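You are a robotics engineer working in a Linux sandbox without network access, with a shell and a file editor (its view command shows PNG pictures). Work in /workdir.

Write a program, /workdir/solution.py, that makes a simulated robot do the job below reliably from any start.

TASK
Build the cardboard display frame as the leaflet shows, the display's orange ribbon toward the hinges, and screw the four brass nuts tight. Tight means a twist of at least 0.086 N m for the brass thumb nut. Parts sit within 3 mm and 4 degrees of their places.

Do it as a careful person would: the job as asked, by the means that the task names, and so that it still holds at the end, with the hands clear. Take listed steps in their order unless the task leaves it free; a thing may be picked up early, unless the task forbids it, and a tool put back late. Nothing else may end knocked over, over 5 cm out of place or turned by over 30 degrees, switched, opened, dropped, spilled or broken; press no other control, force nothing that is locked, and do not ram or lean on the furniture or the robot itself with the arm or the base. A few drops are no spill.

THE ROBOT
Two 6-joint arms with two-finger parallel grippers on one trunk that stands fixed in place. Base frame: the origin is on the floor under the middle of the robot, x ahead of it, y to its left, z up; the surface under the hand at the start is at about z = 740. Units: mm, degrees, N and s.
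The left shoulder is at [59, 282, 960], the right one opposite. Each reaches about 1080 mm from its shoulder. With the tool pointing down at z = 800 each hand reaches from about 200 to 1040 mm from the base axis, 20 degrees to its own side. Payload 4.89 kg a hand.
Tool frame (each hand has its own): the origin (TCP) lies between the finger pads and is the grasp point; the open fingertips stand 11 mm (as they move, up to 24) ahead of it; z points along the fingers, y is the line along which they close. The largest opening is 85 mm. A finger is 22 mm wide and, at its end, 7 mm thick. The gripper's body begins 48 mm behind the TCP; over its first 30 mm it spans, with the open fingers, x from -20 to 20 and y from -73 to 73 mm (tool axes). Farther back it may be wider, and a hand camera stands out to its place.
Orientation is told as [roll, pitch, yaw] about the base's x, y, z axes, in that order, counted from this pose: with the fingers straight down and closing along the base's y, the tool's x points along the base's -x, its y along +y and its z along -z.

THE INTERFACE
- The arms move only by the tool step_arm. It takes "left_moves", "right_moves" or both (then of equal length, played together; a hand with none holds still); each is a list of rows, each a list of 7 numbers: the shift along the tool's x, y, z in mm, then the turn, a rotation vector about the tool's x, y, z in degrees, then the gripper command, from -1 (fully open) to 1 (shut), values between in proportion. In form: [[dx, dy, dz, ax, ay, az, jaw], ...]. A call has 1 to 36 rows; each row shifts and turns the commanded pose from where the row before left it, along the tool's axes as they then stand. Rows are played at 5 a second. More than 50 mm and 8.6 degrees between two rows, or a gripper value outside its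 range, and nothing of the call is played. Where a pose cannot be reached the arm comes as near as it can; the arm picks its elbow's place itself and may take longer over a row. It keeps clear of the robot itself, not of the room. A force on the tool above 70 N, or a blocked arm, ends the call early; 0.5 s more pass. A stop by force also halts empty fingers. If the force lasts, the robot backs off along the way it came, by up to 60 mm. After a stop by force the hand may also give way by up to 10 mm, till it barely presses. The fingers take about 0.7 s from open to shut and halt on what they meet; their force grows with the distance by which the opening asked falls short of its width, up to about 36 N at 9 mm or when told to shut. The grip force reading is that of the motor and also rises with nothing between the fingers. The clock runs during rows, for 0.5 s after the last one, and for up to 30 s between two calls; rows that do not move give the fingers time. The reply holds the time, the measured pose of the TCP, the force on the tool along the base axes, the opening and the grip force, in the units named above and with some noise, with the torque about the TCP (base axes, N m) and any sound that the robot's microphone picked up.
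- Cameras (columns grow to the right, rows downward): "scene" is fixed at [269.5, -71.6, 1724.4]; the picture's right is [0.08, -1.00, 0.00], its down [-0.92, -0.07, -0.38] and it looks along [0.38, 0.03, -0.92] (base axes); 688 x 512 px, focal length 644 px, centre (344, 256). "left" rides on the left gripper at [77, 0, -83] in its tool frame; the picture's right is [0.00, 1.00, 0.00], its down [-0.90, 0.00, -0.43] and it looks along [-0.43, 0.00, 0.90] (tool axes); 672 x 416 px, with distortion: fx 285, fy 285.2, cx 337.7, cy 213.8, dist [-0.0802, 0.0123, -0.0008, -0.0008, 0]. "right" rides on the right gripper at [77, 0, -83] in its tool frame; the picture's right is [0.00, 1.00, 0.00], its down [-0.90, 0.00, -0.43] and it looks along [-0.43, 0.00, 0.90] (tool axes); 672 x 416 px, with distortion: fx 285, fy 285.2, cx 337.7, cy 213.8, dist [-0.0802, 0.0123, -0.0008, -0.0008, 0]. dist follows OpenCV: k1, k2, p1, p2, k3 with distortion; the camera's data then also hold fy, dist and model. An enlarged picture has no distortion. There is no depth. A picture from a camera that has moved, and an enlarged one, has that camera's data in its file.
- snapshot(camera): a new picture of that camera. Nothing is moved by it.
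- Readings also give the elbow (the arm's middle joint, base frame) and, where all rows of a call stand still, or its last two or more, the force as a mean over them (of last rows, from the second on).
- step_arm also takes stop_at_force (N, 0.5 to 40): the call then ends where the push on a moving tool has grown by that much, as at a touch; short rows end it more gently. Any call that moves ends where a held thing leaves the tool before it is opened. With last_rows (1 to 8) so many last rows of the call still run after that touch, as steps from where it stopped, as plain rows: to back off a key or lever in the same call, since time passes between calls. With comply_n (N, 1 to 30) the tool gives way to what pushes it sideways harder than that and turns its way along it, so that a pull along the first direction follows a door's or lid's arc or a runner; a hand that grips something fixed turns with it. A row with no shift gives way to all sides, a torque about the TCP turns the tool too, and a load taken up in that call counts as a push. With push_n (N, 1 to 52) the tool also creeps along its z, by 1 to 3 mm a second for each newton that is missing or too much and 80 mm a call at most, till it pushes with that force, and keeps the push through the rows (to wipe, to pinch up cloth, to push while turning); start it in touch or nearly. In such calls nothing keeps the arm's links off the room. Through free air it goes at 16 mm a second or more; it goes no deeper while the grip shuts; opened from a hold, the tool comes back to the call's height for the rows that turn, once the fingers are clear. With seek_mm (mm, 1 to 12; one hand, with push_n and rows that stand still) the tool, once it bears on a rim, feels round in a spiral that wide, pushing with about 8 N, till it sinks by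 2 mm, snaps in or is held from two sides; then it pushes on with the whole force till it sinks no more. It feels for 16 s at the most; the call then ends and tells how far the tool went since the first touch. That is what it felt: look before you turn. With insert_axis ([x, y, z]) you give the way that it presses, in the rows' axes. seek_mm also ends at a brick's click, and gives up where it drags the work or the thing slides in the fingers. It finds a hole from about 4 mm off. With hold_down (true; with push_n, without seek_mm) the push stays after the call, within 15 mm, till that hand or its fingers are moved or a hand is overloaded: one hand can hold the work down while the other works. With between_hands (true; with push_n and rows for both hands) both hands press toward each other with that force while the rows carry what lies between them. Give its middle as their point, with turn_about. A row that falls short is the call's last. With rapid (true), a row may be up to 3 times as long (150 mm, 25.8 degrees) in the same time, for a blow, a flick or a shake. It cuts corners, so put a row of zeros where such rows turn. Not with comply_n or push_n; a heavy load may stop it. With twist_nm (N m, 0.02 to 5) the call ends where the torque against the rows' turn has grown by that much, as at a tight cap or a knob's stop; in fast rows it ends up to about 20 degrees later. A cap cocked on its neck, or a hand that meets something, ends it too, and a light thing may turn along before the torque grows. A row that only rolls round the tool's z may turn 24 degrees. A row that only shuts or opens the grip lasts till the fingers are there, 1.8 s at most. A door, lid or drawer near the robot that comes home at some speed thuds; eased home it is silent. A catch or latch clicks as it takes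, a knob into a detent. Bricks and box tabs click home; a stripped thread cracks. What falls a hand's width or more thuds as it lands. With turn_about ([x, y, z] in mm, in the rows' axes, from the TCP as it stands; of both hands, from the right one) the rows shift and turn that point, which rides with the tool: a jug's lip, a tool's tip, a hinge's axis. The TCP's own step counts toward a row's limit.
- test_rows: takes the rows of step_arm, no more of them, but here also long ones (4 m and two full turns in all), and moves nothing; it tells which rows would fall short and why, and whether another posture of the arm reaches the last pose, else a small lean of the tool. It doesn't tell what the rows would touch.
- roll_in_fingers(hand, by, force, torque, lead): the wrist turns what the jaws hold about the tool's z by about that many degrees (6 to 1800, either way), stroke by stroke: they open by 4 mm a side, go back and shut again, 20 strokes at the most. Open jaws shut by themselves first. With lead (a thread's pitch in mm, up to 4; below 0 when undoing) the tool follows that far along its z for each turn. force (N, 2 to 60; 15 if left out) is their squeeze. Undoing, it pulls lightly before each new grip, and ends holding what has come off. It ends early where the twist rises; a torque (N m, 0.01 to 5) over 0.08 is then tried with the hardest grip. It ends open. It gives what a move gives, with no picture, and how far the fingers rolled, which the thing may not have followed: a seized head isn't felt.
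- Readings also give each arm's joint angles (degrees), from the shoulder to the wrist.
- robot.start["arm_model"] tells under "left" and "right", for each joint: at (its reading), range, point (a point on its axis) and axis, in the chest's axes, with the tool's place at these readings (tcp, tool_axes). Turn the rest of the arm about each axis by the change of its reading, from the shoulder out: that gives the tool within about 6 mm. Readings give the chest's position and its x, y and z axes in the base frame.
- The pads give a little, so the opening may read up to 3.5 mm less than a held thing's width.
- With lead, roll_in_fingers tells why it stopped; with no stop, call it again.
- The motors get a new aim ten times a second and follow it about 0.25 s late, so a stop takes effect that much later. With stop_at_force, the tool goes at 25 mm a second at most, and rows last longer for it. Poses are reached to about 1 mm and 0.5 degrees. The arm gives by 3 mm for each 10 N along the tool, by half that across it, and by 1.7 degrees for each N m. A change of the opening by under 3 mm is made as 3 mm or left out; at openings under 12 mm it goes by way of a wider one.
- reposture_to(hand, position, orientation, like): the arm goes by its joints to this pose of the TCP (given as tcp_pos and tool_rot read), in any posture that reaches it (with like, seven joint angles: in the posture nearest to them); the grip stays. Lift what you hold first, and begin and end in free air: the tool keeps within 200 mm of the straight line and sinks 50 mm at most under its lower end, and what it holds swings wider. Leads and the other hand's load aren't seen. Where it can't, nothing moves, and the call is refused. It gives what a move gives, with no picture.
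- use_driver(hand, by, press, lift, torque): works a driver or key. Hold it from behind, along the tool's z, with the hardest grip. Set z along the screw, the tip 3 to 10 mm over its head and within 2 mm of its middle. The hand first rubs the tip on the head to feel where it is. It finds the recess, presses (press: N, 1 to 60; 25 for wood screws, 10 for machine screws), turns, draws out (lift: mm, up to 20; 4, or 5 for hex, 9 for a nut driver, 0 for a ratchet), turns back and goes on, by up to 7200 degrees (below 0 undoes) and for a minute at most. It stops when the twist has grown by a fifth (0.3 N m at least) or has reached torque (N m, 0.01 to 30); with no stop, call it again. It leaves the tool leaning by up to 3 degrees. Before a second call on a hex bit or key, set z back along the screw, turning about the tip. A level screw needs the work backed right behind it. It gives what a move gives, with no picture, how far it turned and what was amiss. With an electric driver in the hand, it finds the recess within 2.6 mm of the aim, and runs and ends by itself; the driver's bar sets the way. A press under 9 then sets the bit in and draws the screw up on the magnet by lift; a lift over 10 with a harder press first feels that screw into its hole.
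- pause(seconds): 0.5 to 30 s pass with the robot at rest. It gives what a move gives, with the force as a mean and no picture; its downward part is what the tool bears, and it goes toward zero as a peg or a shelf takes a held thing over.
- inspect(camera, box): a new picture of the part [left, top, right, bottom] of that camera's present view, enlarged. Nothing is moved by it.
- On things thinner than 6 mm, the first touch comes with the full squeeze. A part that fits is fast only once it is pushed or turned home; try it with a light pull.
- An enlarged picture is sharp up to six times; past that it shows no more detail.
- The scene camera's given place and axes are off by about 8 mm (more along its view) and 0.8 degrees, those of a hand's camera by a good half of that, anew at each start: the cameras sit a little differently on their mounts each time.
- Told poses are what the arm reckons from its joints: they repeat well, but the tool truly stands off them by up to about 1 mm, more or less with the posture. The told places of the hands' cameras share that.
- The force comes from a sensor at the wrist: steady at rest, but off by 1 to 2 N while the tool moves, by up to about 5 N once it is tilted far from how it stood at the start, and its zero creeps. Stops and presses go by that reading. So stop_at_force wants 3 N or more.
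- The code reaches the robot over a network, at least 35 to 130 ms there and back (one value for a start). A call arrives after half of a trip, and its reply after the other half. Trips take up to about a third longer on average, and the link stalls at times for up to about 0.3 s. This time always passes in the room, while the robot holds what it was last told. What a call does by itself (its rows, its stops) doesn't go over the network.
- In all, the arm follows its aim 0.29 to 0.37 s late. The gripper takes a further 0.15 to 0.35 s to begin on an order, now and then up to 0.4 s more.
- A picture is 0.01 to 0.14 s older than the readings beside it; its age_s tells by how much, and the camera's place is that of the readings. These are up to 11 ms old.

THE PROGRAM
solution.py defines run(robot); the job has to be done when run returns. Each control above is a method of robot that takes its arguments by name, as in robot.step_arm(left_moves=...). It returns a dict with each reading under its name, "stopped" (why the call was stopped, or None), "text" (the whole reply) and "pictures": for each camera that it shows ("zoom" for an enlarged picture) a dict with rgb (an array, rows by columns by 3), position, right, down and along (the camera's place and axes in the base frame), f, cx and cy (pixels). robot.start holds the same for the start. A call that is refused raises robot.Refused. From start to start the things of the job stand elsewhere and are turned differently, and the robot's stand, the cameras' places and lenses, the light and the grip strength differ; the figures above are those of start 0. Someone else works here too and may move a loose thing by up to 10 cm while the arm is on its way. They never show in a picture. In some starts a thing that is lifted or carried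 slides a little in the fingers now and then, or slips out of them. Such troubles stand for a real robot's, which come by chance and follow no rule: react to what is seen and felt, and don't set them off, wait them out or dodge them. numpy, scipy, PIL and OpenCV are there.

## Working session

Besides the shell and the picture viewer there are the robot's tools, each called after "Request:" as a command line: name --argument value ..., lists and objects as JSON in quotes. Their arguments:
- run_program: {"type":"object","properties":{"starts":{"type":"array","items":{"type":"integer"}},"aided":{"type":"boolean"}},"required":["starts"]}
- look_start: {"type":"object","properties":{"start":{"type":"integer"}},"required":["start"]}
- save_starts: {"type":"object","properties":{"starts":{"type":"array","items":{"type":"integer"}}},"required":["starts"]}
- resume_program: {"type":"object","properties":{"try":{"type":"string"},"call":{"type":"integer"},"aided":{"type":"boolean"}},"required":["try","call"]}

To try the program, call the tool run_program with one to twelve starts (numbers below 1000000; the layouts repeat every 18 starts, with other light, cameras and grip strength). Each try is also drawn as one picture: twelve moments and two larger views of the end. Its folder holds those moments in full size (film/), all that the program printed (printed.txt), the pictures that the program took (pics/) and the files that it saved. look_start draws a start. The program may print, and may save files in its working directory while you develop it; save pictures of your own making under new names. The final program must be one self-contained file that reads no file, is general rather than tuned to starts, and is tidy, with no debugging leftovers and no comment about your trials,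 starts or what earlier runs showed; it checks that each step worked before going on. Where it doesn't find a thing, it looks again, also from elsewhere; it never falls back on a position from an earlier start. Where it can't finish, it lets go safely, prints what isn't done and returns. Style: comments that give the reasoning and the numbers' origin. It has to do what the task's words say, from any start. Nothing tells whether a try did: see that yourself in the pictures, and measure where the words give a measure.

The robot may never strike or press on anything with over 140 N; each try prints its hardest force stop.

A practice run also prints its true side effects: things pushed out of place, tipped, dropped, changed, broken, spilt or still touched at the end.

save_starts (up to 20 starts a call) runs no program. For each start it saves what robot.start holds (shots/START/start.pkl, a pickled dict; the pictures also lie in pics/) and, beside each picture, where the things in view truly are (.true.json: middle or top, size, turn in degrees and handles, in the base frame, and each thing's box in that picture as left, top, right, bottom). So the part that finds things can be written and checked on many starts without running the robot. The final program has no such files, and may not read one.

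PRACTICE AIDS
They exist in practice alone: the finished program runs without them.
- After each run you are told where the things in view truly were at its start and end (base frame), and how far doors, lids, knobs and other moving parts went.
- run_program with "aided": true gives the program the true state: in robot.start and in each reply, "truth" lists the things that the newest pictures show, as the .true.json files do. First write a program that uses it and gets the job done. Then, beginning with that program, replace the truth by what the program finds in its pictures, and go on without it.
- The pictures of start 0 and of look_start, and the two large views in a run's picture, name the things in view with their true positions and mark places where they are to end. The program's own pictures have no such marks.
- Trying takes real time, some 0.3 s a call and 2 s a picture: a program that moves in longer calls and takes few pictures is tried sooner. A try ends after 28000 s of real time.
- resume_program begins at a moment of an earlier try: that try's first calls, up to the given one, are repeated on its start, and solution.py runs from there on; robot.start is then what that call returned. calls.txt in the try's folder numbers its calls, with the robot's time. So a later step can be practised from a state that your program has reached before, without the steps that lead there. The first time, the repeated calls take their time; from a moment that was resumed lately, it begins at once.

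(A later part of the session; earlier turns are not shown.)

```bash
cd /workdir; cat src/f_nuts.py
```

```text
# ---------------------------------------------------------------- the nuts

# Open, the fingers pass the knurl by 5.5 mm a side; 5 mm under its width they hold it with about 20 N.
NUT_OPENING, NUT_SQUEEZE = 27.0, 11.0
# Leans at which camera and knuckles stay clear of the table.
LEANS = np.arange(-25.0, 51.0, 5.0)
# A stroke uses nearly the whole range of the last joint, in rows of 24 degrees.
STROKE_ROWS = 13
STROKE_ADVANCE = NUT_PITCH * STROKE_ROWS * 24.0 / 360.0
# The height over the plate of a nut's middle when it is down on the bezel.
SEATED = LAYERS[-1][1] - NUT_BOTTOM
# The twist aimed at (N m) is well over the 0.086 asked, for the sensor's error. A weak grip slips
# just short of it, and then has to show the lesser one.
FULL_TWIST, LEAST_TWIST = 0.14, 0.10


def nut_depth(axis_z):
    """How far a nut reaches below its middle, for this upward part of its axis."""
    slant = np.sqrt(1.0 - np.minimum(axis_z ** 2, 1.0))
    return np.maximum(NUT_TOP * np.abs(axis_z) + 7.6 * slant, -NUT_BOTTOM * axis_z + 5.2 * slant)


def keeps(reference, level_weight, height_weight):
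    """Conditions for a fit from one view: the nut stays near this place, and keeps this axis."""
    def conditions(frame):
        shift = (frame[:3, 3] - reference[:3, 3]) * [level_weight, level_weight, height_weight]
        return np.concatenate([shift, 0.15 * np.degrees(frame[:3, 2] - reference[:3, 2])])
    return conditions


class Ground:
    """How far each place around a nut is from anything but bare table."""

    def __init__(self, views, nut, table_z):
        plans = [Plan([view], np.array([*nut[:2, 3], table_z + 2.0]), 160.0, 2.0) for view in views]
        self.points = plans[0].points
        # Fingers and shadows move between the views; what lies on the table does not.
        clutter = np.all([plan.clutter() for plan in plans], axis=0)
        clutter &= np.linalg.norm(self.points[..., :2] - nut[:2, 3], axis=-1) > 10.0
        clutter = ndimage.binary_opening(clutter, np.ones((2, 2)))
        self.room = 2.0 * ndimage.distance_transform_edt(np.pad(~clutter, 1))[1:-1, 1:-1]

    def crowding(self, point, yaw):
        """How much stands where the open fingers would come down."""
        feet = carry(flat_pose(point, yaw), grid_points((-11, -4, 4, 11), (-20, -15, -10, 10, 15, 20)))
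        index = np.rint((feet - self.points[0, 0])[:, :2] / 2.0).astype(int)
        return np.maximum(0.0, 4.0 - self.room[index[:, 0], index[:, 1]]).mean()

    def free_places(self, near):
        """Bare places with room for the fingers, the roomy and near ones first."""
        points, room = self.points[::4, ::4].reshape(-1, 3), self.room[::4, ::4].ravel()
        score = np.minimum(room, 40.0) - 0.08 * np.linalg.norm(points - near, axis=1)
        return [points[index] for index in np.argsort(-score) if room[index] > 20.0]


class Fastener:
    """Puts a nut on each stud and screws it tight."""

    def __init__(self, bench):
        self.bench, self.room = bench, bench.room
        # Places where nuts seem to lie, and one entry for each count against a place.
        self.spots, self.misses = [], []
        # The studs, by number, whose nuts are on their threads, and those that are finished.
        self.begun, self.tight = set(), set()

    def fasten_all(self):
        """All four nuts are begun before any is tightened. The frame lies loose on the table,
        so for the tightening one hand holds it down while the other turns."""
        bench = self.bench
        for _ in range(50):
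            if len(self.begun) < len(HOLES) and bench.attempt(self.next_nut) is False:
                break
        left, right = bench.arms
        right_end = 1 if bench.plate[1, 0] < 0 else -1
        for worker, holder, end in ((right, left, right_end), (left, right, -right_end)):
            for _ in range(4):
                studs = [k for k in sorted(self.begun - self.tight) if HOLES[k, 0] * end > 0]
                if studs:
                    bench.attempt(self.tighten_end, worker, holder, end, studs)

    def stud(self, k, height):
        return carry(self.bench.plate, HOLES[k] + height * UP)

    def find_spots(self):
        """Places off the finished studs that may be nuts. Each failure at a place counts against it,
        three times if nothing like a nut showed there; the search goes on till a likely place is found."""
        bench, self.spots = self.bench, []
        for views, _, seen in bench.overviews():
            taken = [carry(plate, HOLES[k] + SEATED * UP) for k in self.begun for plate in (seen, bench.plate)]
            self.spots += [spot for spot in NUT.spots(bench.table_plan(views, 1.0))
                           if all(np.linalg.norm(np.cross(unit(spot - views[0].eye), spot - nut)) > 16.0 for nut in taken)
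                           and np.linalg.norm(spot - seen[:3, 3]) < 450.0 and self.missed(spot) < 9]
            self.spots.sort(key=self.missed)
            log("spots", [s[:2].round().tolist() for s in self.spots])  #D
            if self.spots and self.missed(self.spots[0]) < 3:
                break
        bench.stale = False

    def missed(self, spot):
        return sum(np.linalg.norm(spot - miss) < 15.0 for miss in self.misses)

    def next_nut(self):
        """Takes one nut a step further: onto a stud, or first upright and within easy reach.
        Gives False when there is none left to be found."""
        bench = self.bench
        if bench.stale or not self.spots or self.missed(self.spots[0]):
            self.find_spots()
        if not self.spots:
            return False
        spot = self.spots.pop(0)
        arm = bench.use(min(bench.arms, key=lambda arm: arm.strain(pose(spot + 60.0 * UP, TOOL_DOWN)) - arm.outward * spot[1] / 100))
        bench.measure_stack(arm)
        swing = 14.0 * self.missed(spot)
        # The counts are entered beforehand, and taken back as the steps succeed.
        self.misses += [spot] * 3
        middle, wides, nears = self.sight(arm, spot, swing)
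        del self.misses[-2:]
        nut, share = NUT.find_pose(nears, middle)
        log("nut", arm.side, fmt(nut), "share %.2f" % share, middle.round(1))  #D
        if share < 0.45:
            raise Trouble("what seemed to be a nut does not show as one from close by")
        self.room.include(nut[:3, 3] + NUT_RADIUS * heading(np.arange(0.0, 360.0, 45.0)))
        for k in range(len(HOLES)):
            if level_gap(pose(self.stud(k, 0.0)), nut) < 3.0 and self.on_stud(arm, k, nut[:3, 3]) is not None:
                return True
        ground = Ground(wides, nut, bench.table_z)
        held, lean = self.pick(arm, nut, self.grips(arm, nut, ground))
        self.misses.pop()
        free = [k for k in range(len(HOLES)) if k not in self.begun and self.room.allows(arm, self.turning_pose(arm, self.stud(k, 70.0)))]
        # For turning, it must lie along the tool's axis with half its knurl between the pads.
        if free and tilt_of(held) > 174.0 and abs(held[0, 3]) < 2.5 and held[2, 3] < finger_reach(2 * NUT_RADIUS) + 0.5:
            self.begin(arm, held, max(free, key=lambda k: -arm.outward * self.stud(k, 0.0)[1]))
        else:
            self.lay_anew(arm, ground, held, lean)
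        return True

    def sight(self, arm, spot, swing):
        """Looks from two sides, which tells a nut from a drawing of one. Gives its place and the wide
        and near views. swing turns both viewpoints round it, for a new look after a failure."""
        arm.opening = FULL_OPEN
        wides, nears, points = [], [], []
        for side in (-50.0, 50.0):
            arm.travel(self.room.viewpoint(arm, spot, 105.0, arm.bearing(spot) + swing + side))
            wides.append(arm.look([spot], 110.0))
            seen = NUT.spots(Plan(wides[-1:], spot, 60.0, 1.0))
            spot = min(seen, key=lambda point, spot=spot: np.linalg.norm(point - spot), default=None)
            if spot is None:
                raise Trouble("no nut lies where one seemed to be")
            points.append(spot)
            nears.append(arm.look([spot], 22.0))
        middle, miss = crossing([view.eye for view in wides], points)
        log("   crossing", middle.round(1), "miss %.1f" % miss)  #D
        # The two rays must meet, above the table and no higher than a nut on a stud.
        if miss > 4.0 or not 1.0 < middle[2] - self.bench.table_z < 50.0:
            raise Trouble("no nut lies where one seemed to be")
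        return middle, wides, nears

    def grips(self, arm, nut, ground):
        """Grips across the knurl, best first: the tool's pose, and the lean at which to set the nut
        down again. A change of lean between taking and setting down tips the nut by as much."""
        middle, axis = nut[:3, 3], nut[:3, 2]
        standing = abs(axis[2]) > 0.97
        support = middle[2] - nut_depth(axis[2])
        # On the peg strip, 8 mm high, the fingertips stay above the pegs' 6 mm.
        floor = support + (6.8 if 5.0 < support - self.bench.table_z < 11.0 else 0.8)
        azimuth = np.degrees(np.arctan2(axis[1], axis[0]))
        along_knurl = np.linspace(-NUT_TOP, NUT_TOP, 10)
        options = []
        sines, cosines = np.sin(np.radians(LEANS)), np.cos(np.radians(LEANS))
        for yaw, aside in itertools.product(np.arange(0.0, 360.0, 15.0) if standing else (azimuth, azimuth + 180.0), (0, -3, 3, -6, 6)):
            crowding = ground.crowding(middle + aside * heading(yaw), yaw)
            tipped = np.degrees(np.arctan2(axis @ heading(yaw), axis[2]))
            for lean, sin, cos in zip(LEANS, sines, cosines):
                depth = min(3.5 if standing else 5.0, (middle[2] - floor - 11.0 * abs(sin) - aside * sin) / cos)
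                covered = (depth + along_knurl * np.cos(np.radians(tipped - lean)) > 0.0).sum()
                if covered < 5:
                    continue
                left = np.radians(np.abs(wrap(tipped + LEANS - lean)))
                fall = np.maximum(0.0, depth * cosines + 11.0 * np.abs(sines) + aside * sines - nut_depth(np.cos(left)))
                # Costs are in degrees of tilt left over; a drop, a lean and a shallow or crowded grip add to them.
                costs = np.degrees(left) + 1.5 * fall + 0.1 * np.abs(LEANS)
                axes = tool_axes(yaw, lean)
                tool = pose(middle - axes @ [aside, 0.0, finger_reach(2 * NUT_RADIUS) - depth], axes)
                cost = costs.min() - covered + 0.1 * abs(lean) + 0.3 * abs(aside) + 15.0 * crowding
                # An upright nut that is taken straight and centred needs no setting down.
                cost -= 10.0 * (axis[2] > 0.97 and lean == aside == 0)
                options.append((cost + abs(wrap(yaw - arm.bearing(middle) - 40.0)) / 100, tool, LEANS[costs.argmin()]))
        chosen = []
        for _, tool, lean in sorted(options, key=lambda option: option[0]):
            distinct = all(abs(tool[:3, 1] @ other[:3, 1]) < 0.8 for other, _ in chosen)
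            if distinct and self.room.allows(arm, tool) and self.room.allows(arm, raised(tool, 40.0)):
                chosen.append((tool, lean))
        return chosen

    def pick(self, arm, nut, grips):
        """Takes up the nut with the first grip that finds room. Gives the nut's pose in the tool's
        frame and that grip's lean for setting down."""
        for tool, lean in grips:
            arm.opening = NUT_OPENING
            arm.travel(raised(tool, 25.0))
            seen, share = fit([arm.look([nut[:3, 3]], 20.0)], NUT, nut, conditions=keeps(nut, 0.0, 3.0))
            log("   over nut", fmt(seen), "share %.2f" % share, "tool", fmt(tool), "put lean", lean)  #D
            if share < 0.45 or gap(seen, nut)[0] > 4.0:
                raise Trouble("the nut is no longer where it was seen")
            tool = pose(seen[:3, 3] - nut[:3, 3]) @ tool
            arm.settle(raised(tool, 18.0))
            if arm.lower(tool, 4.0):
                # On something as low as the peg strip the tips still reach 3 mm down the knurl.
                if arm.tool[2, 3] > tool[2, 3] + 1.8 and fingertips(arm.tool, NUT_OPENING)[:, 2].max() > seen[2, 3] + 1.5:
                    arm.rise(25.0)
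                    continue
                arm.rise(0.8)
            if not 13.5 < arm.grip(NUT_SQUEEZE) < 17.0:
                raise Trouble(f"the fingers closed to {arm.read('grip_width')} mm, not on the nut")
            arm.way_back, held = arm.tool, inverse(arm.tool) @ seen
            held[1, 3] = 0.0
            arm.rise(30.0)
            return self.held_pose(arm, held), lean
        raise Trouble("the fingers find no way to the nut")

    @staticmethod
    def held_pose(arm, held):
        """Where the nut lies in the hand now. One view tells its distance poorly, so it is taken
        to lie as deep between the pads as it did, as far as the picture allows."""
        view = arm.look([carry(arm.tool, held[:3, 3])], 20.0)
        expected = arm.tool_at(view) @ held
        frame, share = fit([view], NUT, expected, (4.0,) + NUT.reaches, keeps(expected, 0.0, 2.0))
        free = fit([view], NUT, frame)[0]  #D
        log("   nut held", fmt(inverse(arm.tool_at(view)) @ frame), "share %.2f" % share, "was", held[:3, 3].round(2), "free", fmt(inverse(arm.tool_at(view)) @ free), "w", arm.read("grip_width"), arm.read("grip_force"))  #D
        if share < 0.45:
            raise Trouble("the nut is not in the hand as it was")
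        return inverse(arm.tool_at(view)) @ frame

    def lay_anew(self, arm, ground, held, lean):
        """Sets the nut down on bare table near the plate, from where it is taken again."""
        bench = self.bench
        for place in ground.free_places(bench.plate[:3, 3])[:150]:
            if min(other.strain(pose(place + 60.0 * UP, TOOL_DOWN)) for other in bench.arms) > 0.0:
                continue
            for swing in sorted(range(-150, 151, 30), key=abs):
                axes = tool_axes(yaw_of(arm.aim) + 180.0 + swing, lean)
                tool = pose(place - axes @ held[:3, 3], axes)
                lowest = min(fingertips(tool, 2 * NUT_RADIUS)[:, 2].min(), place[2] - nut_depth((tool @ held)[2, 2]))
                tool = raised(tool, bench.table_z - lowest)
                if self.room.allows(arm, tool) and self.room.allows(arm, raised(tool, 55.0)):
                    log("   lay anew", fmt(tool), "nut", fmt(tool @ held))  #D
                    arm.travel(raised(tool, 20.0), hang=6.0)
                    arm.lower(raised(tool, -3.0), 3.5)
                    arm.way_back = None
                    arm.grip(NUT_OPENING + 6.0)
                    arm.rise(30.0)
                    self.spots.insert(0, place + 8.0 * UP)
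                    return
        raise Trouble("there is no free place to set the nut down")

    @staticmethod
    def turning_pose(arm, point):
        """Fingers down, the last joint wound back for a whole stroke."""
        return pose(point, tool_axes(arm.bearing(point) + 12.0 * STROKE_ROWS))

    def begin(self, arm, held, k):
        """Sets the nut on the stud, whose tip enters it by 3 mm, and gives it two strokes."""
        over = self.turning_pose(arm, self.stud(k, STUD_TOP - NUT_BOTTOM))
        # From 22 mm up the camera sees the stud past the nut.
        arm.travel(raised(over @ pose(-held[:3, 3]), 22.0), hang=6.0)
        over = pose(self.bench.stud_shift(arm, HOLES[k:k + 1])) @ over
        for _ in range(4):
            held = self.held_pose(arm, held)
            if (over @ held)[2, 2] < np.cos(np.radians(6.0)):
                raise Trouble("the nut lies aslant in the fingers")
            touching = over @ pose(-held[:3, 3])
            arm.settle(raised(touching, 4.0))
            touched = arm.lower(raised(arm.aim, -11.0), 4.0)
            sunk = touching[2, 3] - arm.tool[2, 3]
            log("   on stud", k, "touched", touched, "sunk %.2f" % sunk, (arm.tool[:2, 3] - touching[:2, 3]).round(2), arm.read("wrist_force"))  #D
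            if not touched:
                raise Trouble("the nut met no stud")
            if sunk > 1.5:
                break
            # It stood on the tip, which tells how deep it really lies between the pads.
            held[2, 3] -= sunk
            arm.rise(7.0)
        else:
            raise Trouble("the nut does not go onto the stud")
        arm.way_back = None
        self.wind(arm, 2, held[:3, 3])
        left_at = carry(arm.tool, held[:3, 3])
        arm.rise(25.0)
        if self.on_stud(arm, k, left_at) is None:
            raise Trouble("the nut does not sit on its stud")

    @staticmethod
    def wind(arm, strokes, centre=(0.0, 0.0, 0.0)):
        """Turns the nut clockwise, stroke by stroke, following its thread down, until it resists.
        centre is the nut's place in the tool's frame. Ends open; tells whether it resisted."""
        start, angles = arm.aim @ pose(centre), 24.0 * np.arange(STROKE_ROWS + 1)
        for stroke in range(strokes):
            depths = stroke * STROKE_ADVANCE + NUT_PITCH * angles / 360.0
            if stroke:
                # The way back starts from where the hand truly is, so that errors do not add up.
                arm.aim = arm.tool
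                if arm.play([start @ nudge([0, 0, depths[0], 0, 0, angle]) @ inverse(pose(centre)) for angle in angles[::-1]]):
                    raise Trouble(f"the open hand was stopped beside the nut ({arm.reply['stopped']})")
            if arm.opening != NUT_SQUEEZE and not 13.5 < arm.grip(NUT_SQUEEZE) < 17.5:
                raise Trouble(f"the fingers closed to {arm.read('grip_width')} mm, not on the nut")
            forward = [start @ nudge([0, 0, depth, 0, 0, angle]) @ inverse(pose(centre)) for depth, angle in zip(depths, angles)]
            # Running down takes up to 0.05 N m.
            stopped = arm.play(forward, twist_nm=0.09)
            log("   stroke", stroke, arm.tool[:3, 3].round(1), arm.read("wrist_force"), arm.read("wrist_torque"), arm.read("grip_width"))  #D
            arm.grip(NUT_OPENING)
            if stopped:
                return True
        return False

    def on_stud(self, arm, k, middle):
        """The pose of the nut that stands upright on this stud, or None. Notes which it was.
        middle is where to expect it, as the hand drags the loose frame a little."""
        arm.opening = max(arm.opening, NUT_OPENING + 16.0)
        arm.travel(self.room.viewpoint(arm, middle, 65.0, yaw_of(arm.aim) + 180.0))
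        nut, share = fit([arm.look([middle], 20.0)], NUT, pose(middle), (4.0,) + NUT.reaches, keeps(pose(middle), 1.0, 0.3))
        log("   nut on stud", k, fmt(inverse(self.bench.plate @ pose(HOLES[k])) @ nut), "share %.2f" % share, "off expected", (nut[:3, 3] - middle).round(2))  #D
        if share < 0.5 or level_gap(nut, pose(middle)) > 3.5 or tilt_of(nut) > 7.0:
            self.begun.discard(k)
            return None
        self.begun.add(k)
        return nut

    def hold_frame(self, arm, end):
        """Shut fingertips press with 10 N on the bezel's end bar, between two studs. The hand leans
        45 degrees outward, which leaves the other one room to turn."""
        plate = self.bench.plate
        arm.opening = 0.0
        for swing, (yaw, roll) in itertools.product((0, -25, 25, -50, 50), ((90, 45), (-90, -45))):
            axes = tool_axes(yaw_of(plate) + 90.0 * (1 + end) + swing + yaw, 0.0, roll)
            tool = pose(carry(plate, [64.0 * end, 0.0, 0.0]) - finger_reach(0.0) * axes[:, 2], axes)
            tool = raised(tool, plate[2, 3] + self.bench.stack_top - fingertips(tool, 0.0)[:, 2].min())
            if self.room.allows(arm, raised(tool, 8.0)) and self.room.allows(arm, raised(tool, 35.0)):
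                arm.travel(arm.cleared(tool))
                touched = arm.lower(raised(tool, -9.0), 4.0)
                log("holder", arm.side, touched, fmt(arm.tool), "vs", fmt(tool))  #D
                if not touched or abs(arm.tool[2, 3] - tool[2, 3]) > 6.0:
                    raise Trouble("the holding hand does not find the bezel's top")
                arm.play([arm.aim] * 5, push_n=10.0, hold_down=True, insert_axis=(-axes[2]).round(4).tolist())
                return
        raise Trouble(f"the {arm.side} hand cannot reach the frame to hold it")

    def tighten_end(self, worker, holder, end, studs):
        """Tightens the nuts at one end of the frame while the other end is held down."""
        bench = self.bench
        if bench.stale:
            next(bench.overviews())
            bench.stale = False
        bench.measure_stack(bench.use(worker), end)
        self.hold_frame(holder, -end)
        for k in studs:
            self.tighten(worker, k, end)
        bench.park(worker)
        holder.rise(30.0)

    def tighten(self, arm, k, end):
        """Runs the nut down and twists it tight. It counts as tight when the wrist has felt the
        twist and the picture shows the nut down on the bezel; one just begun stands 3.5 mm higher."""
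        twisted = False
        for _ in range(4):
            self.bench.measure_stack(arm, end)
            nut = self.on_stud(arm, k, self.stud(k, SEATED + 1.5))
            if nut is None:
                raise Trouble("a nut is missing from its stud")
            if twisted and nut[2, 3] < self.stud(k, SEATED + 1.8)[2]:
                self.tight.add(k)
                return
            # The fingertips end 1 mm above the knurl's lower rim.
            tool = self.turning_pose(arm, nut[:3, 3] + (finger_reach(2 * NUT_RADIUS) - 3.5) * UP)
            arm.opening = NUT_OPENING
            arm.travel(raised(tool, 15.0))
            if arm.lower(tool, 4.0):
                raise Trouble("the fingers met something beside the nut")
            arm.settle(tool)
            # Seven strokes make 4.9 mm, more than the thread that is left.
            resisted = self.wind(arm, 7)
            twisted = resisted and self.twist(arm, FULL_TWIST, 240.0)
            if resisted and not twisted and self.twist(arm, LEAST_TWIST, 120.0):
                twisted = True
                # In case the nut has only now come down on the bezel.
                self.twist(arm, FULL_TWIST, 60.0)
            arm.rise(25.0)
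        raise Trouble("a nut does not come tight")

    @staticmethod
    def twist(arm, torque, turn_by):
        """From the last joint's middle, with the hardest grip. Tells whether the torque was felt."""
        arm.move(pose(arm.aim[:3, 3], tool_axes(arm.bearing(arm.aim[:3, 3]) + 60.0)))
        stopped = arm.call("roll_in_fingers", hand=arm.side, by=turn_by, force=36.0, torque=torque, lead=NUT_PITCH)
        log("   final", [l for l in arm.reply["text"].split("\n") if l.startswith(("fingers", "strokes", "stopped"))])  #D
        arm.aim = arm.tool
        arm.grip(NUT_OPENING)
        return "torque asked" in (stopped or "")


def run(robot):
    robot = robot if type(robot).__name__ == "Replay" else Recorder(robot)  #D
    bench = Bench(robot)
    fastener = Fastener(bench)
    if all(any(bench.attempt(bench.calibrate, arm) for _ in range(4)) for arm in bench.arms):
        Stacker(bench).lay_all()
    if bench.level == len(LAYERS):
        __import__("pickle").dump(dict(start={k: v for k, v in robot.start.items() if k != "pictures"}, pics={c: {k: v for k, v in p.items() if k != "rgb"} for c, p in robot.start["pictures"].items()}, corr=[a.correction for a in bench.arms], plate=bench.plate, ground=bench.room.ground, t=CLOCK[0]), open("state.pkl", "wb"))  #D
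        fastener.fasten_all()
    for arm in bench.arms:
        bench.attempt(bench.park, arm)
    undone = [f"lay the {part.name}" for part, _ in LAYERS[bench.level:]]
    if len(fastener.tight) < len(HOLES):
        undone.append(f"screw {len(HOLES) - len(fastener.tight)} of the nuts tight")
    log("end")  #D
    print("Not done: " + ", ".join(undone) + "." if undone else "The frame is built and its four nuts are tight.")
```

```bash
cd /workdir; cat src/b_vision.py
```

```text
# ---------------------------------------------------------------- pictures

def yellowness(rgb):
    """About 0.2 on the table, 0.6 on wood, up to 0.9 on card, from 1.0 on brass."""
    r, g, b = np.moveaxis(np.maximum(rgb, 0.0) + 2.0, -1, 0)
    return np.minimum(0.5 * np.log(r * g / b ** 2), 1.4)


def colour_gains(picture):
    """Gains that undo a camera's colour cast. Wood, card and floor are all warmer than the grey table,
    so it makes up the cool end of a wide picture. It is set to its mean tint in the room's light."""
    pixels = cv2.blur(np.asarray(picture["rgb"], np.float32), (5, 5))[::4, ::4].reshape(-1, 3)
    pixels = pixels[(pixels.min(1) > 0.5 * np.median(pixels)) & (pixels.max(1) < 245.0)]
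    tints = pixels / pixels[:, :1]
    table = tints[np.argsort(-tints[:, 2])[len(tints) // 10:3 * len(tints) // 10]]
    return np.array([1.0, 0.935, 0.855], np.float32) / np.median(table, axis=0)


class View:
    """An enlarged picture: a plain pinhole view with its camera's pose."""

    def __init__(self, picture, gains=1.0, correction=np.eye(4)):
        self.rgb = cv2.GaussianBlur(np.minimum(np.asarray(picture["rgb"], np.float32) * gains, 255.0), (0, 0), 0.7)
        axes = np.array([picture["right"], picture["down"], picture["along"]], float).T
        self.told = pose(picture["position"], Rotation.from_matrix(axes).as_matrix())
        self.camera = self.told @ correction
        self.f = picture["f"]
        # The given centre counts from the pixels' corner, array indices from their middle.
        self.centre = np.array([picture["cx"], picture["cy"]]) - 0.5
        # On a log scale an edge is as strong in shade as in light.
        self.log = np.log(self.rgb + 12.0)

    @property
    def eye(self):
        return self.camera[:3, 3]

    @cached_property
    def nut_cues(self):
        """Yellowness, which falls at a nut's contour, and brightness, which falls at its bore.
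        Where brass mirrors the lamp it burns out to white, so what outshines the table counts as yellow."""
        light = self.rgb[..., :2].min(-1)
        glare = np.clip((light - max(195.0, np.percentile(light, 80) + 15.0)) / 35.0, 0.0, 1.0)
        yellow = np.minimum(yellowness(self.rgb) + 1.2 * glare, 1.4)
        return cv2.GaussianBlur(np.dstack([yellow, self.log[..., :2].mean(-1)]).astype(np.float32), (0, 0), 1.0)

    def project(self, points, camera=None):
        camera = self.camera if camera is None else camera
        q = (np.asarray(points, float) - camera[:3, 3]) @ camera[:3, :3]
        return self.centre + self.f * q[..., :2] / np.maximum(q[..., 2:], 1.0)

    def holds(self, pixels, margin=1.0):
        size = np.array(self.rgb.shape[1::-1])
        return np.all((pixels >= margin) & (pixels <= size - 1 - margin), axis=-1)

    def shows(self, points):
        return self.holds(self.project(points), 3.0)

    @staticmethod
    def sample(image, pixels):
        grid = np.asarray(pixels, np.float32).reshape(len(pixels), -1, 2)
        values = cv2.remap(image, grid[..., 0], grid[..., 1], cv2.INTER_LINEAR, borderMode=cv2.BORDER_REPLICATE)
        return values.reshape(np.shape(pixels)[:-1] + image.shape[2:])


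class Plan:
    """A level square around a point as the views show it from straight above, on a regular grid."""

    def __init__(self, views, middle, half, cell):
        self.views, self.cell = views, cell
        steps = np.arange(-half, half + cell / 2, cell)
        self.points = middle + np.stack(np.meshgrid(steps, steps, [0.0], indexing="ij"), -1)[:, :, 0]
        self.seen = np.zeros(self.points.shape[:2], bool)
        self.rgb = np.zeros(self.seen.shape + (3,), np.float32)
        self.slopes = np.zeros(self.seen.shape + (2, 3), np.float32)
        for view in views:
            pixels = view.project(self.points)
            fresh = view.holds(pixels, 3) & ~self.seen
            if not fresh.any():
                continue
            # Each view is smoothed to the grid and differenced alone, so seams make no edges.
            size = view.f * cell / np.linalg.norm(self.points[fresh].mean(0) - view.eye)
            rgb = view.sample(cv2.GaussianBlur(view.rgb, (0, 0), max(0.3, 0.4 * size)), pixels)
            self.slopes[fresh] = np.stack(np.gradient(np.log(rgb + 12.0), axis=(0, 1)), -2)[fresh]
            self.rgb[fresh] = rgb[fresh]
            self.seen |= fresh

    @cached_property
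    def directions(self):
        """Edge directions as complex numbers of twice the angle, of length 1 on any clear edge.
        A slope of under 3.5 % a cell is mostly grain."""
        field = ((self.slopes[..., 0, :] + 1j * self.slopes[..., 1, :]) ** 2).mean(-1)
        return ndimage.gaussian_filter(field / (np.abs(field) + 0.035 ** 2), 0.7).astype(np.complex64)

    def ring(self, inner, outer):
        """Weights of a mean over a ring, and the offsets that they belong to as complex numbers."""
        count = int(outer / self.cell)
        x, y = self.cell * np.mgrid[-count:count + 1, -count:count + 1]
        weights = (np.hypot(x, y) >= inner) & (np.hypot(x, y) <= outer)
        return weights / weights.sum(), x + 1j * y

    def ring_mean(self, image, inner, outer):
        return cv2.filter2D(image, -1, self.ring(inner, outer)[0])

    def roundness(self, radius):
        """Near 1 at the middle of a circular edge of that radius."""
        weights, offsets = self.ring(radius - 0.9, radius + 0.9)
        stencil = weights * np.exp(2j * np.angle(offsets))
        return sum(cv2.filter2D(part(self.directions).copy(), -1, part(stencil).copy()) for part in (np.real, np.imag))

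    def clutter(self):
        """Where the plan shows anything but the bare table, whose colour is the commonest one.
        A shadow keeps that tint within 11 %, takes half of the light (0.7) at most, and has soft edges."""
        log = np.log(self.rgb + 12.0)
        odd = log - np.median(log[self.seen], axis=0)
        shade = odd.mean(-1, keepdims=True)
        edges = np.sqrt((self.slopes ** 2).sum(-2).mean(-1)) / self.cell
        return ~self.seen | (np.abs(odd - shade).max(-1) > 0.11) | (np.abs(shade[..., 0]) > 0.7) | (edges > 0.07)

    def peaks(self, score, least):
        """Indices of the local best scores, 7 mm or more apart, best first."""
        tops = np.argwhere((score == ndimage.maximum_filter(score, int(14 / self.cell))) & (score > least))
        return sorted(map(tuple, tops), key=lambda index: -score[index])


# ---------------------------------------------------------------- fitting shapes to edges

# Found edges: their points in the shape's frame, their pixels, the picture's normals there in mm
# per pixel, and the number that could have been found.
Edges = namedtuple("Edges", "points pixels normals possible")


class Sections:
    """Short picture lines across a shape's edges. Each row of the shape holds an edge point,
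    the direction from which the line comes, and the direction of the edge."""

    def __init__(self, view, rows, frame, reach):
        self.view, self.points = view, rows[:, 0]
        self.at = view.project(carry(frame, self.points))
        self.along = view.project(carry(frame, self.points + 0.3 * rows[:, 2])) - self.at
        out = view.project(carry(frame, self.points - rows[:, 1])) - self.at
        normal = unit(self.along[:, ::-1] * [1, -1] + 1e-9)
        scale = (out * normal).sum(1)
        self.normal, self.scale = normal * np.sign(scale)[:, None], np.abs(scale) + 1e-6
        half = np.clip(reach * self.scale, 2.5, 60.0)
        self.steps = np.arange(-np.ceil(half.max()) - 2, np.ceil(half.max()) + 2.1, 0.5)
        self.lines = self.at[:, None] + self.steps[:, None] * self.normal[:, None]
        self.usable = (np.abs(self.steps) <= half[:, None]) & view.holds(self.lines, 3)

    def profiles(self, image):
        return sum(self.view.sample(image, self.lines + k * self.along[:, None]) for k in (-1, 0, 1)) / 3

    def edges(self, found, index, slope):
        """The edges at the crest of the slope next to each index, to a fraction of a pixel."""
        rows = np.flatnonzero(found)
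        nearby = np.clip(index[rows, None] + np.arange(-2, 3), 1, len(self.steps) - 2)
        index = nearby[np.arange(len(rows)), slope[rows[:, None], nearby].argmax(1)]
        left, middle, right = (slope[rows, index + k] for k in (-1, 0, 1))
        offset = self.steps[index] + np.clip(0.25 * (left - right) / np.minimum(left - 2 * middle + right, -1e-6), -0.3, 0.3)
        return Edges(self.points[rows], self.at[rows] + offset[:, None] * self.normal[rows],
                     self.normal[rows] / self.scale[rows, None], self.view.holds(self.at, 3).sum())


def has_colour(rgb, colour):
    """Loose tests on colour ratios, which hold under any of the room's lights."""
    r, g, b = np.moveaxis(np.maximum(rgb, 0.0) + 6.0, -1, 0)
    # In bright light red is clipped first; on these warm colours it is to green as green is to blue.
    r = np.where(r > 250.0, np.maximum(r, g * g / b), r)
    tests = {"brown": (r > 1.2 * g) & (g > 1.15 * b) & (r > 1.65 * b) & (r > 35),
             "orange": (r > 1.45 * g) & (r > 2.3 * b) & (r > 55),
             "green": (g > 1.05 * r) & (g > 1.3 * b),
             "white": (r < 1.65 * b) & (g < 1.1 * r) & (g > 0.95 * b) & (g > 60),
             "grey": (r < 1.9 * b),
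             "black": (r < 1.9 * b) & (g < 75)}
    return np.select([np.asarray(colour) == name for name in tests], list(tests.values()), True)


def first_steps(sections, colour):
    """The first clear step that leaves the colour: a top face's own border, not its side wall's."""
    profile = sections.profiles(sections.view.rgb)
    slope = 2 * np.sqrt((np.gradient(np.log(profile + 12.0), axis=1) ** 2).mean(-1))
    peak = (slope >= np.roll(slope, 1, 1)) & (slope > np.roll(slope, -1, 1)) & sections.usable
    peak &= has_colour(np.roll(profile, 4, axis=1), colour)
    # Clear means above the grain, 3 % a pixel, and a third of the line's strongest step at least.
    peak &= (slope > 0.028) & (slope > 0.35 * (slope * peak).max(1, keepdims=True))
    # The log scale draws a blurred edge toward its dark side; plain brightness tells its place.
    return sections.edges(peak.any(1), peak.argmax(1), np.sqrt((np.gradient(profile, axis=1) ** 2).mean(-1)))


def edge_misfit(view, frame, edges, camera=None):
    return ((view.project(carry(frame, edges.points), camera) - edges.pixels) * edges.normals).sum(1)


def solve(misfit, softness, prior, rounds=4):
    """Gauss-Newton from zero. misfit gives measurements, of which stray ones count for little
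    (Cauchy weights), and conditions that always count."""
    x = np.zeros(len(prior))
    for _ in range(rounds):
        measured, wanted = misfit(x)
        residual = np.concatenate([measured, wanted])
        weight = np.concatenate([1 / (1 + (measured / softness) ** 2), np.ones(len(wanted))])
        jacobian = np.stack([(np.concatenate(misfit(x + 0.01 * step)) - residual) / 0.01 for step in np.eye(len(x))], 1)
        normal = jacobian.T @ (jacobian * weight[:, None]) + np.diag(prior + 1e-4)
        x = x - np.linalg.solve(normal, jacobian.T @ (weight * residual) + prior * x)
    return x


def lies_level(frame):
    """A condition for a fit: a degree of tilt counts as much as 8 mm on one edge point."""
    return 8.0 * np.degrees(frame[:2, 2])


def keeps_plane(reference):
    """Conditions for a fit: the shape stays level, at this height."""
    def conditions(frame):
        return np.append(lies_level(frame), 10.0 * (frame[2, 3] - reference[2, 3]))
    return conditions


def fit(views, shape, frame, reaches=None, conditions=None):
    """Draws the shape's pose onto its edges, sought within ever shorter reaches (mm).
    Gives the pose and the share of the edges in view that agree with it."""
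    for reach in reaches or shape.reaches:
        found = [shape.edges(view, frame, reach) for view in views]
        if sum(len(edges.points) for edges in found) < 15:
            return frame, 0.0

        def misfit(x, start=frame, found=found):
            moved = start @ nudge(x)
            measured = np.concatenate([edge_misfit(view, moved, edges) for view, edges in zip(views, found)])
            return measured, conditions(moved) if conditions else np.zeros(0)

        frame = frame @ nudge(solve(misfit, max(0.15 * reach, shape.roughness), reach * shape.caution))
    # An edge agrees if it lies within the shape's roughness, a tenth of a mm and 0.4 of a pixel.
    agreed = sum((np.abs(edge_misfit(view, frame, edges)) < shape.roughness + 0.1 + 0.4 * np.linalg.norm(edges.normals, axis=1)).sum()
                 for view, edges in zip(views, found))
    return frame, agreed / max(sum(edges.possible for edges in found), shape.least_edges)


# ---------------------------------------------------------------- the flat parts

# The studs' places in the plate's frame, which the sheets' holes share, and their height over the plate.
HOLES = np.array([[68.0, 31.0, 0.0], [68.0, -31.0, 0.0], [-68.0, -31.0, 0.0], [-68.0, 31.0, 0.0]])
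STUD_TOP = 26.0


def rectangle_edges(half_x, half_y, face_inside, centre=(0.0, 0.0), spacing=3.0):
    """Edge rows for an outline or a window. They keep 2.5 mm off the corners, where two edges mix."""
    rows = []
    for axis, sign in itertools.product((0, 1), (-1, 1)):
        half = (half_x, half_y)
        reach = half[1 - axis] - 2.5
        for along in np.linspace(-reach, reach, int(2 * reach / spacing) + 1):
            point, inward = np.array([*centre, 0.0]), np.zeros(3)
            point[axis] += sign * half[axis]
            point[1 - axis] += along
            inward[axis] = -sign if face_inside else sign
            rows.append([point, inward, np.cross(UP, inward)])
    return np.array(rows)


def circle_edges(centre, radius, count, face_inside):
    out = heading(np.arange(count) * 360.0 / count)
    return np.stack([centre + radius * out, -out if face_inside else out, np.cross(UP, out)], 1)


def grid_points(xs, ys):
    return np.array([[x, y, 0.0] for x in xs for y in ys])


class Part:
    """A flat part. Its frame lies in the middle of its top face, x along its length.

    groups are edge rows with their face's colour and the range of reaches that they are good for;
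    faces are points with the colour that they show.
    """

    reaches = (6.0, 4.0, 2.0, 1.2, 0.8)
    # Height and tilt are held back while the edges are still uncertain.
    caution = 0.02 * np.array([0, 0, 1, 1, 1, 0])

    def __init__(self, name, half, thickness, groups, faces, period=180.0, least_share=0.6, roughness=0.12):
        self.name, self.half, self.thickness, self.faces = name, np.array(half), thickness, faces
        self.period, self.least_share, self.roughness = period, least_share, roughness
        self.rows = np.concatenate([rows for rows, _, _ in groups])
        self.colour = np.concatenate([[colour] * len(rows) for rows, colour, _ in groups])
        self.ranges = np.concatenate([[span] * len(rows) for rows, _, span in groups])
        self.corners = grid_points((-half[0], half[0]), (-half[1], half[1]))
        self.least_edges = 0.6 * (self.ranges[:, 0] == 0).sum()

    def edges(self, view, frame, reach):
        good = (self.ranges[:, 0] <= reach) & (reach <= self.ranges[:, 1])
        return first_steps(Sections(view, self.rows[good], frame, reach), self.colour[good, None])

    def face_share(self, views, frame):
        """How much of its least fitting face shows the right colour."""
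        shares = [1.0]
        for points, colour in self.faces:
            pixels = [view.project(carry(frame, points)) for view in views]
            right = [view.holds(at) & has_colour(view.sample(view.rgb, at), colour) for view, at in zip(views, pixels)]
            shares.append(np.any(right, axis=0).mean())
        return min(shares)

    def shows_green(self, view, frame):
        """Whether the bezel's green shows just inside the part's edges, as when it lies on them."""
        pixels = view.project(carry(frame, self.rows[:, 0] + 2.0 * self.rows[:, 1]))
        return (view.holds(pixels) & has_colour(view.sample(view.rgb, pixels), "green")).sum() >= 3

    def matches(self, plan, count):
        """The poses at which the outline best meets the plan's edge directions. All sheets have the
        same outline, so the faces' colours have a say in the order."""
        size = plan.seen.shape[0]
        shape = [fft.next_fast_len(size + int(self.half[0] / plan.cell))] * 2
        field = fft.fft2(plan.directions, shape)
        points, normals = (self.rows[self.ranges[:, 1] > 3, k] @ [1, 1j, 0] for k in (0, 1))
        best, best_yaw = np.full((size, size), -1.0, np.float32), np.zeros((size, size))
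        for yaw in np.arange(0.0, self.period, 3.0):
            spin = np.exp(1j * np.radians(yaw))
            cells = points * spin / plan.cell
            stencil = np.zeros(shape, np.complex64)
            np.add.at(stencil, (np.rint(cells.real).astype(int), np.rint(cells.imag).astype(int)), (normals * spin) ** 2)
            score = fft.ifft2(field * np.conj(fft.fft2(stencil))).real[:size, :size] / len(points)
            best_yaw[score > best] = yaw
            best = np.maximum(best, score)
        found = [(best[index], flat_pose(plan.points[index], best_yaw[index])) for index in plan.peaks(best, 0.15)[:5 * count]]
        found.sort(key=lambda match: -match[0] * (0.5 + self.face_share(plan.views, match[1])))
        return [frame for _, frame in found[:count]]

    def confirm(self, views, guess, reaches=None, conditions=None):
        """The part's pose near the guess and the share of its edges, which is 0 if it is not there.
        Glare can bleach a face, so the more edges agree, the less is asked of the colours."""
        views = [view for view in views if view.shows(carry(guess, self.rows[:, 0])).any()]
        frame, share = fit(views, self, guess, reaches, conditions)
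        return frame, share * (share > self.least_share and share + 0.4 * self.face_share(views, frame) > 0.84)

    def follow(self, view, frame, reaches=None):
        """The new pose of a part that was just seen there, or None. Its long edges alone, which
        also fit a part that has slid lengthwise, make up a third of all."""
        frame, share = fit([view], self, frame, reaches)
        log("      follow share %.2f" % share)  #D
        return frame if share > 0.45 else None

    def search(self, views, plan, count=6):
        """All such parts in the plan, the clearest first."""
        found = []
        for frame, share in sorted((self.confirm(views, guess) for guess in self.matches(plan, count)), key=lambda result: -result[1]):
            if share and all(level_gap(frame, other) > 30.0 for other in found):
                found.append(frame)
        return found

    def sight(self, view, guess, radius):
        """Yields the parts of this kind that one view shows near the guess, level or aslant.
        The heights span table to rest; the slants are those of a sheet with one side on the studs."""
        for height in (0.0, 14.0, -12.0):
            plan = Plan([view], guess[:3, 3] + height * UP, radius + 85.0, 1.5)
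            for match, slant in itertools.product(self.matches(plan, 3), ((0, 0), (0, 10), (0, -10), (16, 0), (-16, 0))):
                frame, share = self.confirm([view], match @ nudge([0, 0, 0, *slant, 0]), (8.0, 6.0) + self.reaches)
                if share and level_gap(frame, guess) < radius:
                    yield frame


def sheet(name, colour, window):
    """A sheet 154 by 78 by 3.6 mm, with holes of 5.5 mm and a window of this half size. The long
    outer edges carry a 1 mm strip of flutes, so they serve the rough fit alone."""
    outline = rectangle_edges(77.0, 40.0, True)
    ends = outline[:, 1, 0] != 0
    holes = np.concatenate([circle_edges(hole, 2.75, 16, False) for hole in HOLES])
    bars = np.concatenate([grid_points(np.linspace(-55, 55, 8), (-32, 32)), grid_points((-69, 69), (-16, 0, 16))])
    return Part(name, (77.0, 39.0), 3.6,
                [(outline[ends], colour, (0, 9)), (outline[~ends], colour, (3, 9)),
                 (rectangle_edges(*window, False), colour, (0, 9)), (holes, colour, (0, 2))], [(bars, colour)])


def display_edges():
    """The screen's outline, and the ribbon's, which lies on the +y side and hides the screen's edge there."""
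    screen = rectangle_edges(57.0, 20.0, True, centre=(0.0, -1.0), spacing=2.0)
    screen = screen[(screen[:, 0, 1] < 0) | (np.abs(screen[:, 0, 0]) > 25.0)]
    ribbon = rectangle_edges(22.1, 5.2, True, centre=(0.0, 18.9), spacing=2.0)
    # Glare turns the black screen to any grey.
    return [(screen, "grey", (0, 9)), (ribbon, "brown", (0, 4))]


SPACER = sheet("brown spacer", "brown", (50.0, 18.0))
FRAME = sheet("white frame", "white", (61.2, 25.2))
BEZEL = sheet("green bezel", "green", (55.0, 19.5))
PLATE = Part("back plate", (77.0, 40.0), 6.0, [(rectangle_edges(77.0, 40.0, True, spacing=2.0), "brown", (0, 9))],
             [(grid_points(np.linspace(-42, 42, 6), np.linspace(-14, 14, 5)), "brown")])
# The layers have half a mm of play, so the outline of the whole stack is that much rougher.
STACK = Part("stack", (77.0, 39.5), None, [(rectangle_edges(77.0, 39.5, True, spacing=2.0), "any", (0, 9))], [],
             least_share=0.45, roughness=0.5)
DISPLAY = Part("display", (60.0, 24.0), 14.0, display_edges(),
               [(grid_points(np.linspace(-16, 16, 5), (17, 21)), "orange"),
                (grid_points(np.linspace(-48, 48, 7), (-14, -4, 6)), "black")], period=360.0, least_share=0.45)


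class Studs:
    """The round tips of studs, 5 mm across, in the plate's frame."""

    reaches = (2.2, 1.5, 1.0, 0.6, 0.4)
    roughness = 0.08
    caution = Part.caution

    def __init__(self, places):
        self.tips = places + STUD_TOP * UP
        self.least_edges = 20 * len(places)

    def edges(self, view, frame, reach):
        eye, rows = carry(inverse(frame), view.eye), []
        for centre in self.tips - 2.5 * UP:
            sight = unit(centre - eye)
            up = unit(UP - sight[2] * sight)
            side = np.cross(sight, up)
            for angle in np.radians(np.linspace(-90, 90, 19)):
                out = np.cos(angle) * up + np.sin(angle) * side
                rows.append([centre + 2.5 * out, out, np.cross(sight, out)])
            rows += [[centre - depth * UP + 2.5 * out, out, up] for depth in (0.8, 1.6, 2.4) for out in (-side, side)]
        return first_steps(Sections(view, np.array(rows), frame, reach), "any")


class Assembly:
    """Shapes, each with its height over the plate, that are fitted as one."""

    reaches = (2.2, 1.5, 1.0, 0.6)
    roughness, caution = 0.12, Part.caution
    least_edges = 120

    def __init__(self, members):
        self.members = members

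    def edges(self, view, frame, reach):
        found = []
        for shape, height in self.members:
            edges = shape.edges(view, frame @ pose(height * UP), reach)
            found.append(edges._replace(points=edges.points + height * UP))
        *arrays, possible = zip(*found)
        return Edges(*map(np.concatenate, arrays), sum(possible))


def hinge_contrast(views, plate):
    """How much more edge there is where the hinges belong (two 32 mm leaves on the +y side)
    than beside them, as a ratio."""
    def edge_strength(xs):
        points = carry(plate, grid_points(xs, np.arange(44.0, 56.0, 0.5)) - 3.0 * UP)
        view = max(views, key=lambda view: view.shows(points).sum())
        across = view.sample(view.log, view.project(points)).reshape(len(xs), -1, 3)
        return np.median(np.abs(np.diff(across, axis=1)).sum((1, 2)))

    leaves = min(edge_strength(sign * np.arange(23.0, 50.0, 2.0)) for sign in (-1, 1))
    return leaves / (edge_strength(np.arange(-14.0, 15.0, 2.0)) + 0.3)


# ---------------------------------------------------------------- the nuts

NUT_RADIUS = 8.0
NUT_PITCH = 0.8
NUT_TOP, NUT_BOTTOM = 4.5, -7.5


class Nut:
    """A knurl 16 mm across and 9 mm high on a collar 10.6 mm across and 3 mm high. Its frame lies
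    in the knurl's middle, z away from the collar."""

    name = "nut"
    reaches = (2.5, 1.5, 1.0, 0.7)
    roughness = 0.25
    caution = np.array([0, 0, 0, 0.002, 0.002, 10.0])
    least_edges = 50
    # Radius of the side, radius of the chamfered rims, lower and upper end.
    bodies = ((7.95, 7.6, -4.4, 4.4), (5.3, 5.2, NUT_BOTTOM, -4.5))

    @staticmethod
    def contour(eye, side, rim, low, high):
        """Of a cylinder: its rims where just one of face and side is in view, and two side lines."""
        rows = []
        for z, face_seen in ((low, eye[2] < low), (high, eye[2] > high)):
            circle = circle_edges(z * UP, rim, 48, True)
            rows += list(circle[(-circle[:, 1] @ eye > rim) != face_seen])
        distance = np.hypot(eye[0], eye[1])
        if distance > 2 * side:
            for out in heading(np.degrees(np.arctan2(eye[1], eye[0]) + np.array([-1, 1]) * np.arccos(side / distance))):
                rows += [[side * out + z * UP, -out, UP] for z in np.arange(low + 1.2, high - 1.0, 1.5)]
        return np.array(rows)

    def edges(self, view, frame, reach):
        eye = carry(inverse(frame), view.eye)
        contours = [self.contour(eye, *body) for body in self.bodies]
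        pixels = [view.project(carry(frame, rows[:, 0])).astype(np.float32) for rows in contours]
        hulls = [cv2.convexHull(at) for at in pixels]
        rows = np.concatenate([rows[[cv2.pointPolygonTest(hull, point.tolist(), False) < 0 for point in at]]
                               for rows, at, hull in zip(contours, pixels, hulls[::-1])])
        outer = len(rows)
        if abs(unit(eye)[2]) > 0.3:
            # On the collar's side the bore begins 0.7 mm down, under a countersink.
            bore = circle_edges(UP * (NUT_TOP if eye[2] > 0 else NUT_BOTTOM + 0.7), 2.85, 32, False)
            rows = np.concatenate([rows, bore])
        sections = Sections(view, rows, frame, reach)
        cues = sections.profiles(view.nut_cues)
        fall = -np.gradient(np.concatenate([cues[:outer, :, 0], cues[outer:, :, 1]]), axis=1) * sections.usable
        return sections.edges(fall.max(1) > 0.012, fall.argmax(1), fall)

    @staticmethod
    def spots(plan):
        """Places that may be nuts. First come bright rings around a darker bore, which show even where
        glare bleaches a whole top; then brass patches of that size, their highlights filled in, with
        no brass around them."""
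        top, bore = (plan.ring_mean(plan.rgb.mean(-1), *radii) for radii in ((4.0, 6.5), (0.0, 2.0)))
        ring = plan.roundness(7.7) * (bore < 0.8 * top) * (top > 150.0)
        yellow = ndimage.grey_closing(yellowness(plan.rgb), int(5.0 / plan.cell))
        brass = np.clip((yellow - 0.75) / 0.25, 0.0, 1.0)
        patch = ndimage.gaussian_filter(plan.ring_mean(brass, 0.0, 7.5) - 2.0 * plan.ring_mean(brass, 13.0, 17.0), 2.0 / plan.cell)
        return [plan.points[index] for index in plan.peaks(np.maximum(patch, ring + (ring > 0.55)), 0.45)]

    def find_pose(self, views, middle):
        """Tries each way a nut can lie: upright, upside down, on its side, on collar and knurl.
        The middle of a brass patch may be 4 mm from the knurl's, hence the long first reaches."""
        rests = [(0, 0), (180, 0)] + list(itertools.product((49, 90), range(0, 360, 20)))
        fits = []
        for tilt, azimuth in rests:
            fits.append(fit(views, self, pose(middle, turn(tilt * heading(azimuth))), (5.0, 4.0, 3.5) + self.reaches))
            if len(fits) >= 2 and max(share for _, share in fits) > 0.85:
                break
        return max(fits, key=lambda result: result[1])


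NUT = Nut()


def crossing(eyes, points):
    """The point nearest to the rays from the eyes through the points, and how far they miss it."""
    across = [np.eye(3) - np.outer(ray, ray) for ray in unit(np.array(points) - eyes)]
    point = np.linalg.solve(sum(across) + 1e-6 * np.eye(3), sum(a @ eye for a, eye in zip(across, eyes)) + 1e-6 * np.array(points[0]))
    return point, max(np.linalg.norm(a @ (point - eye)) for a, eye in zip(across, eyes))
```

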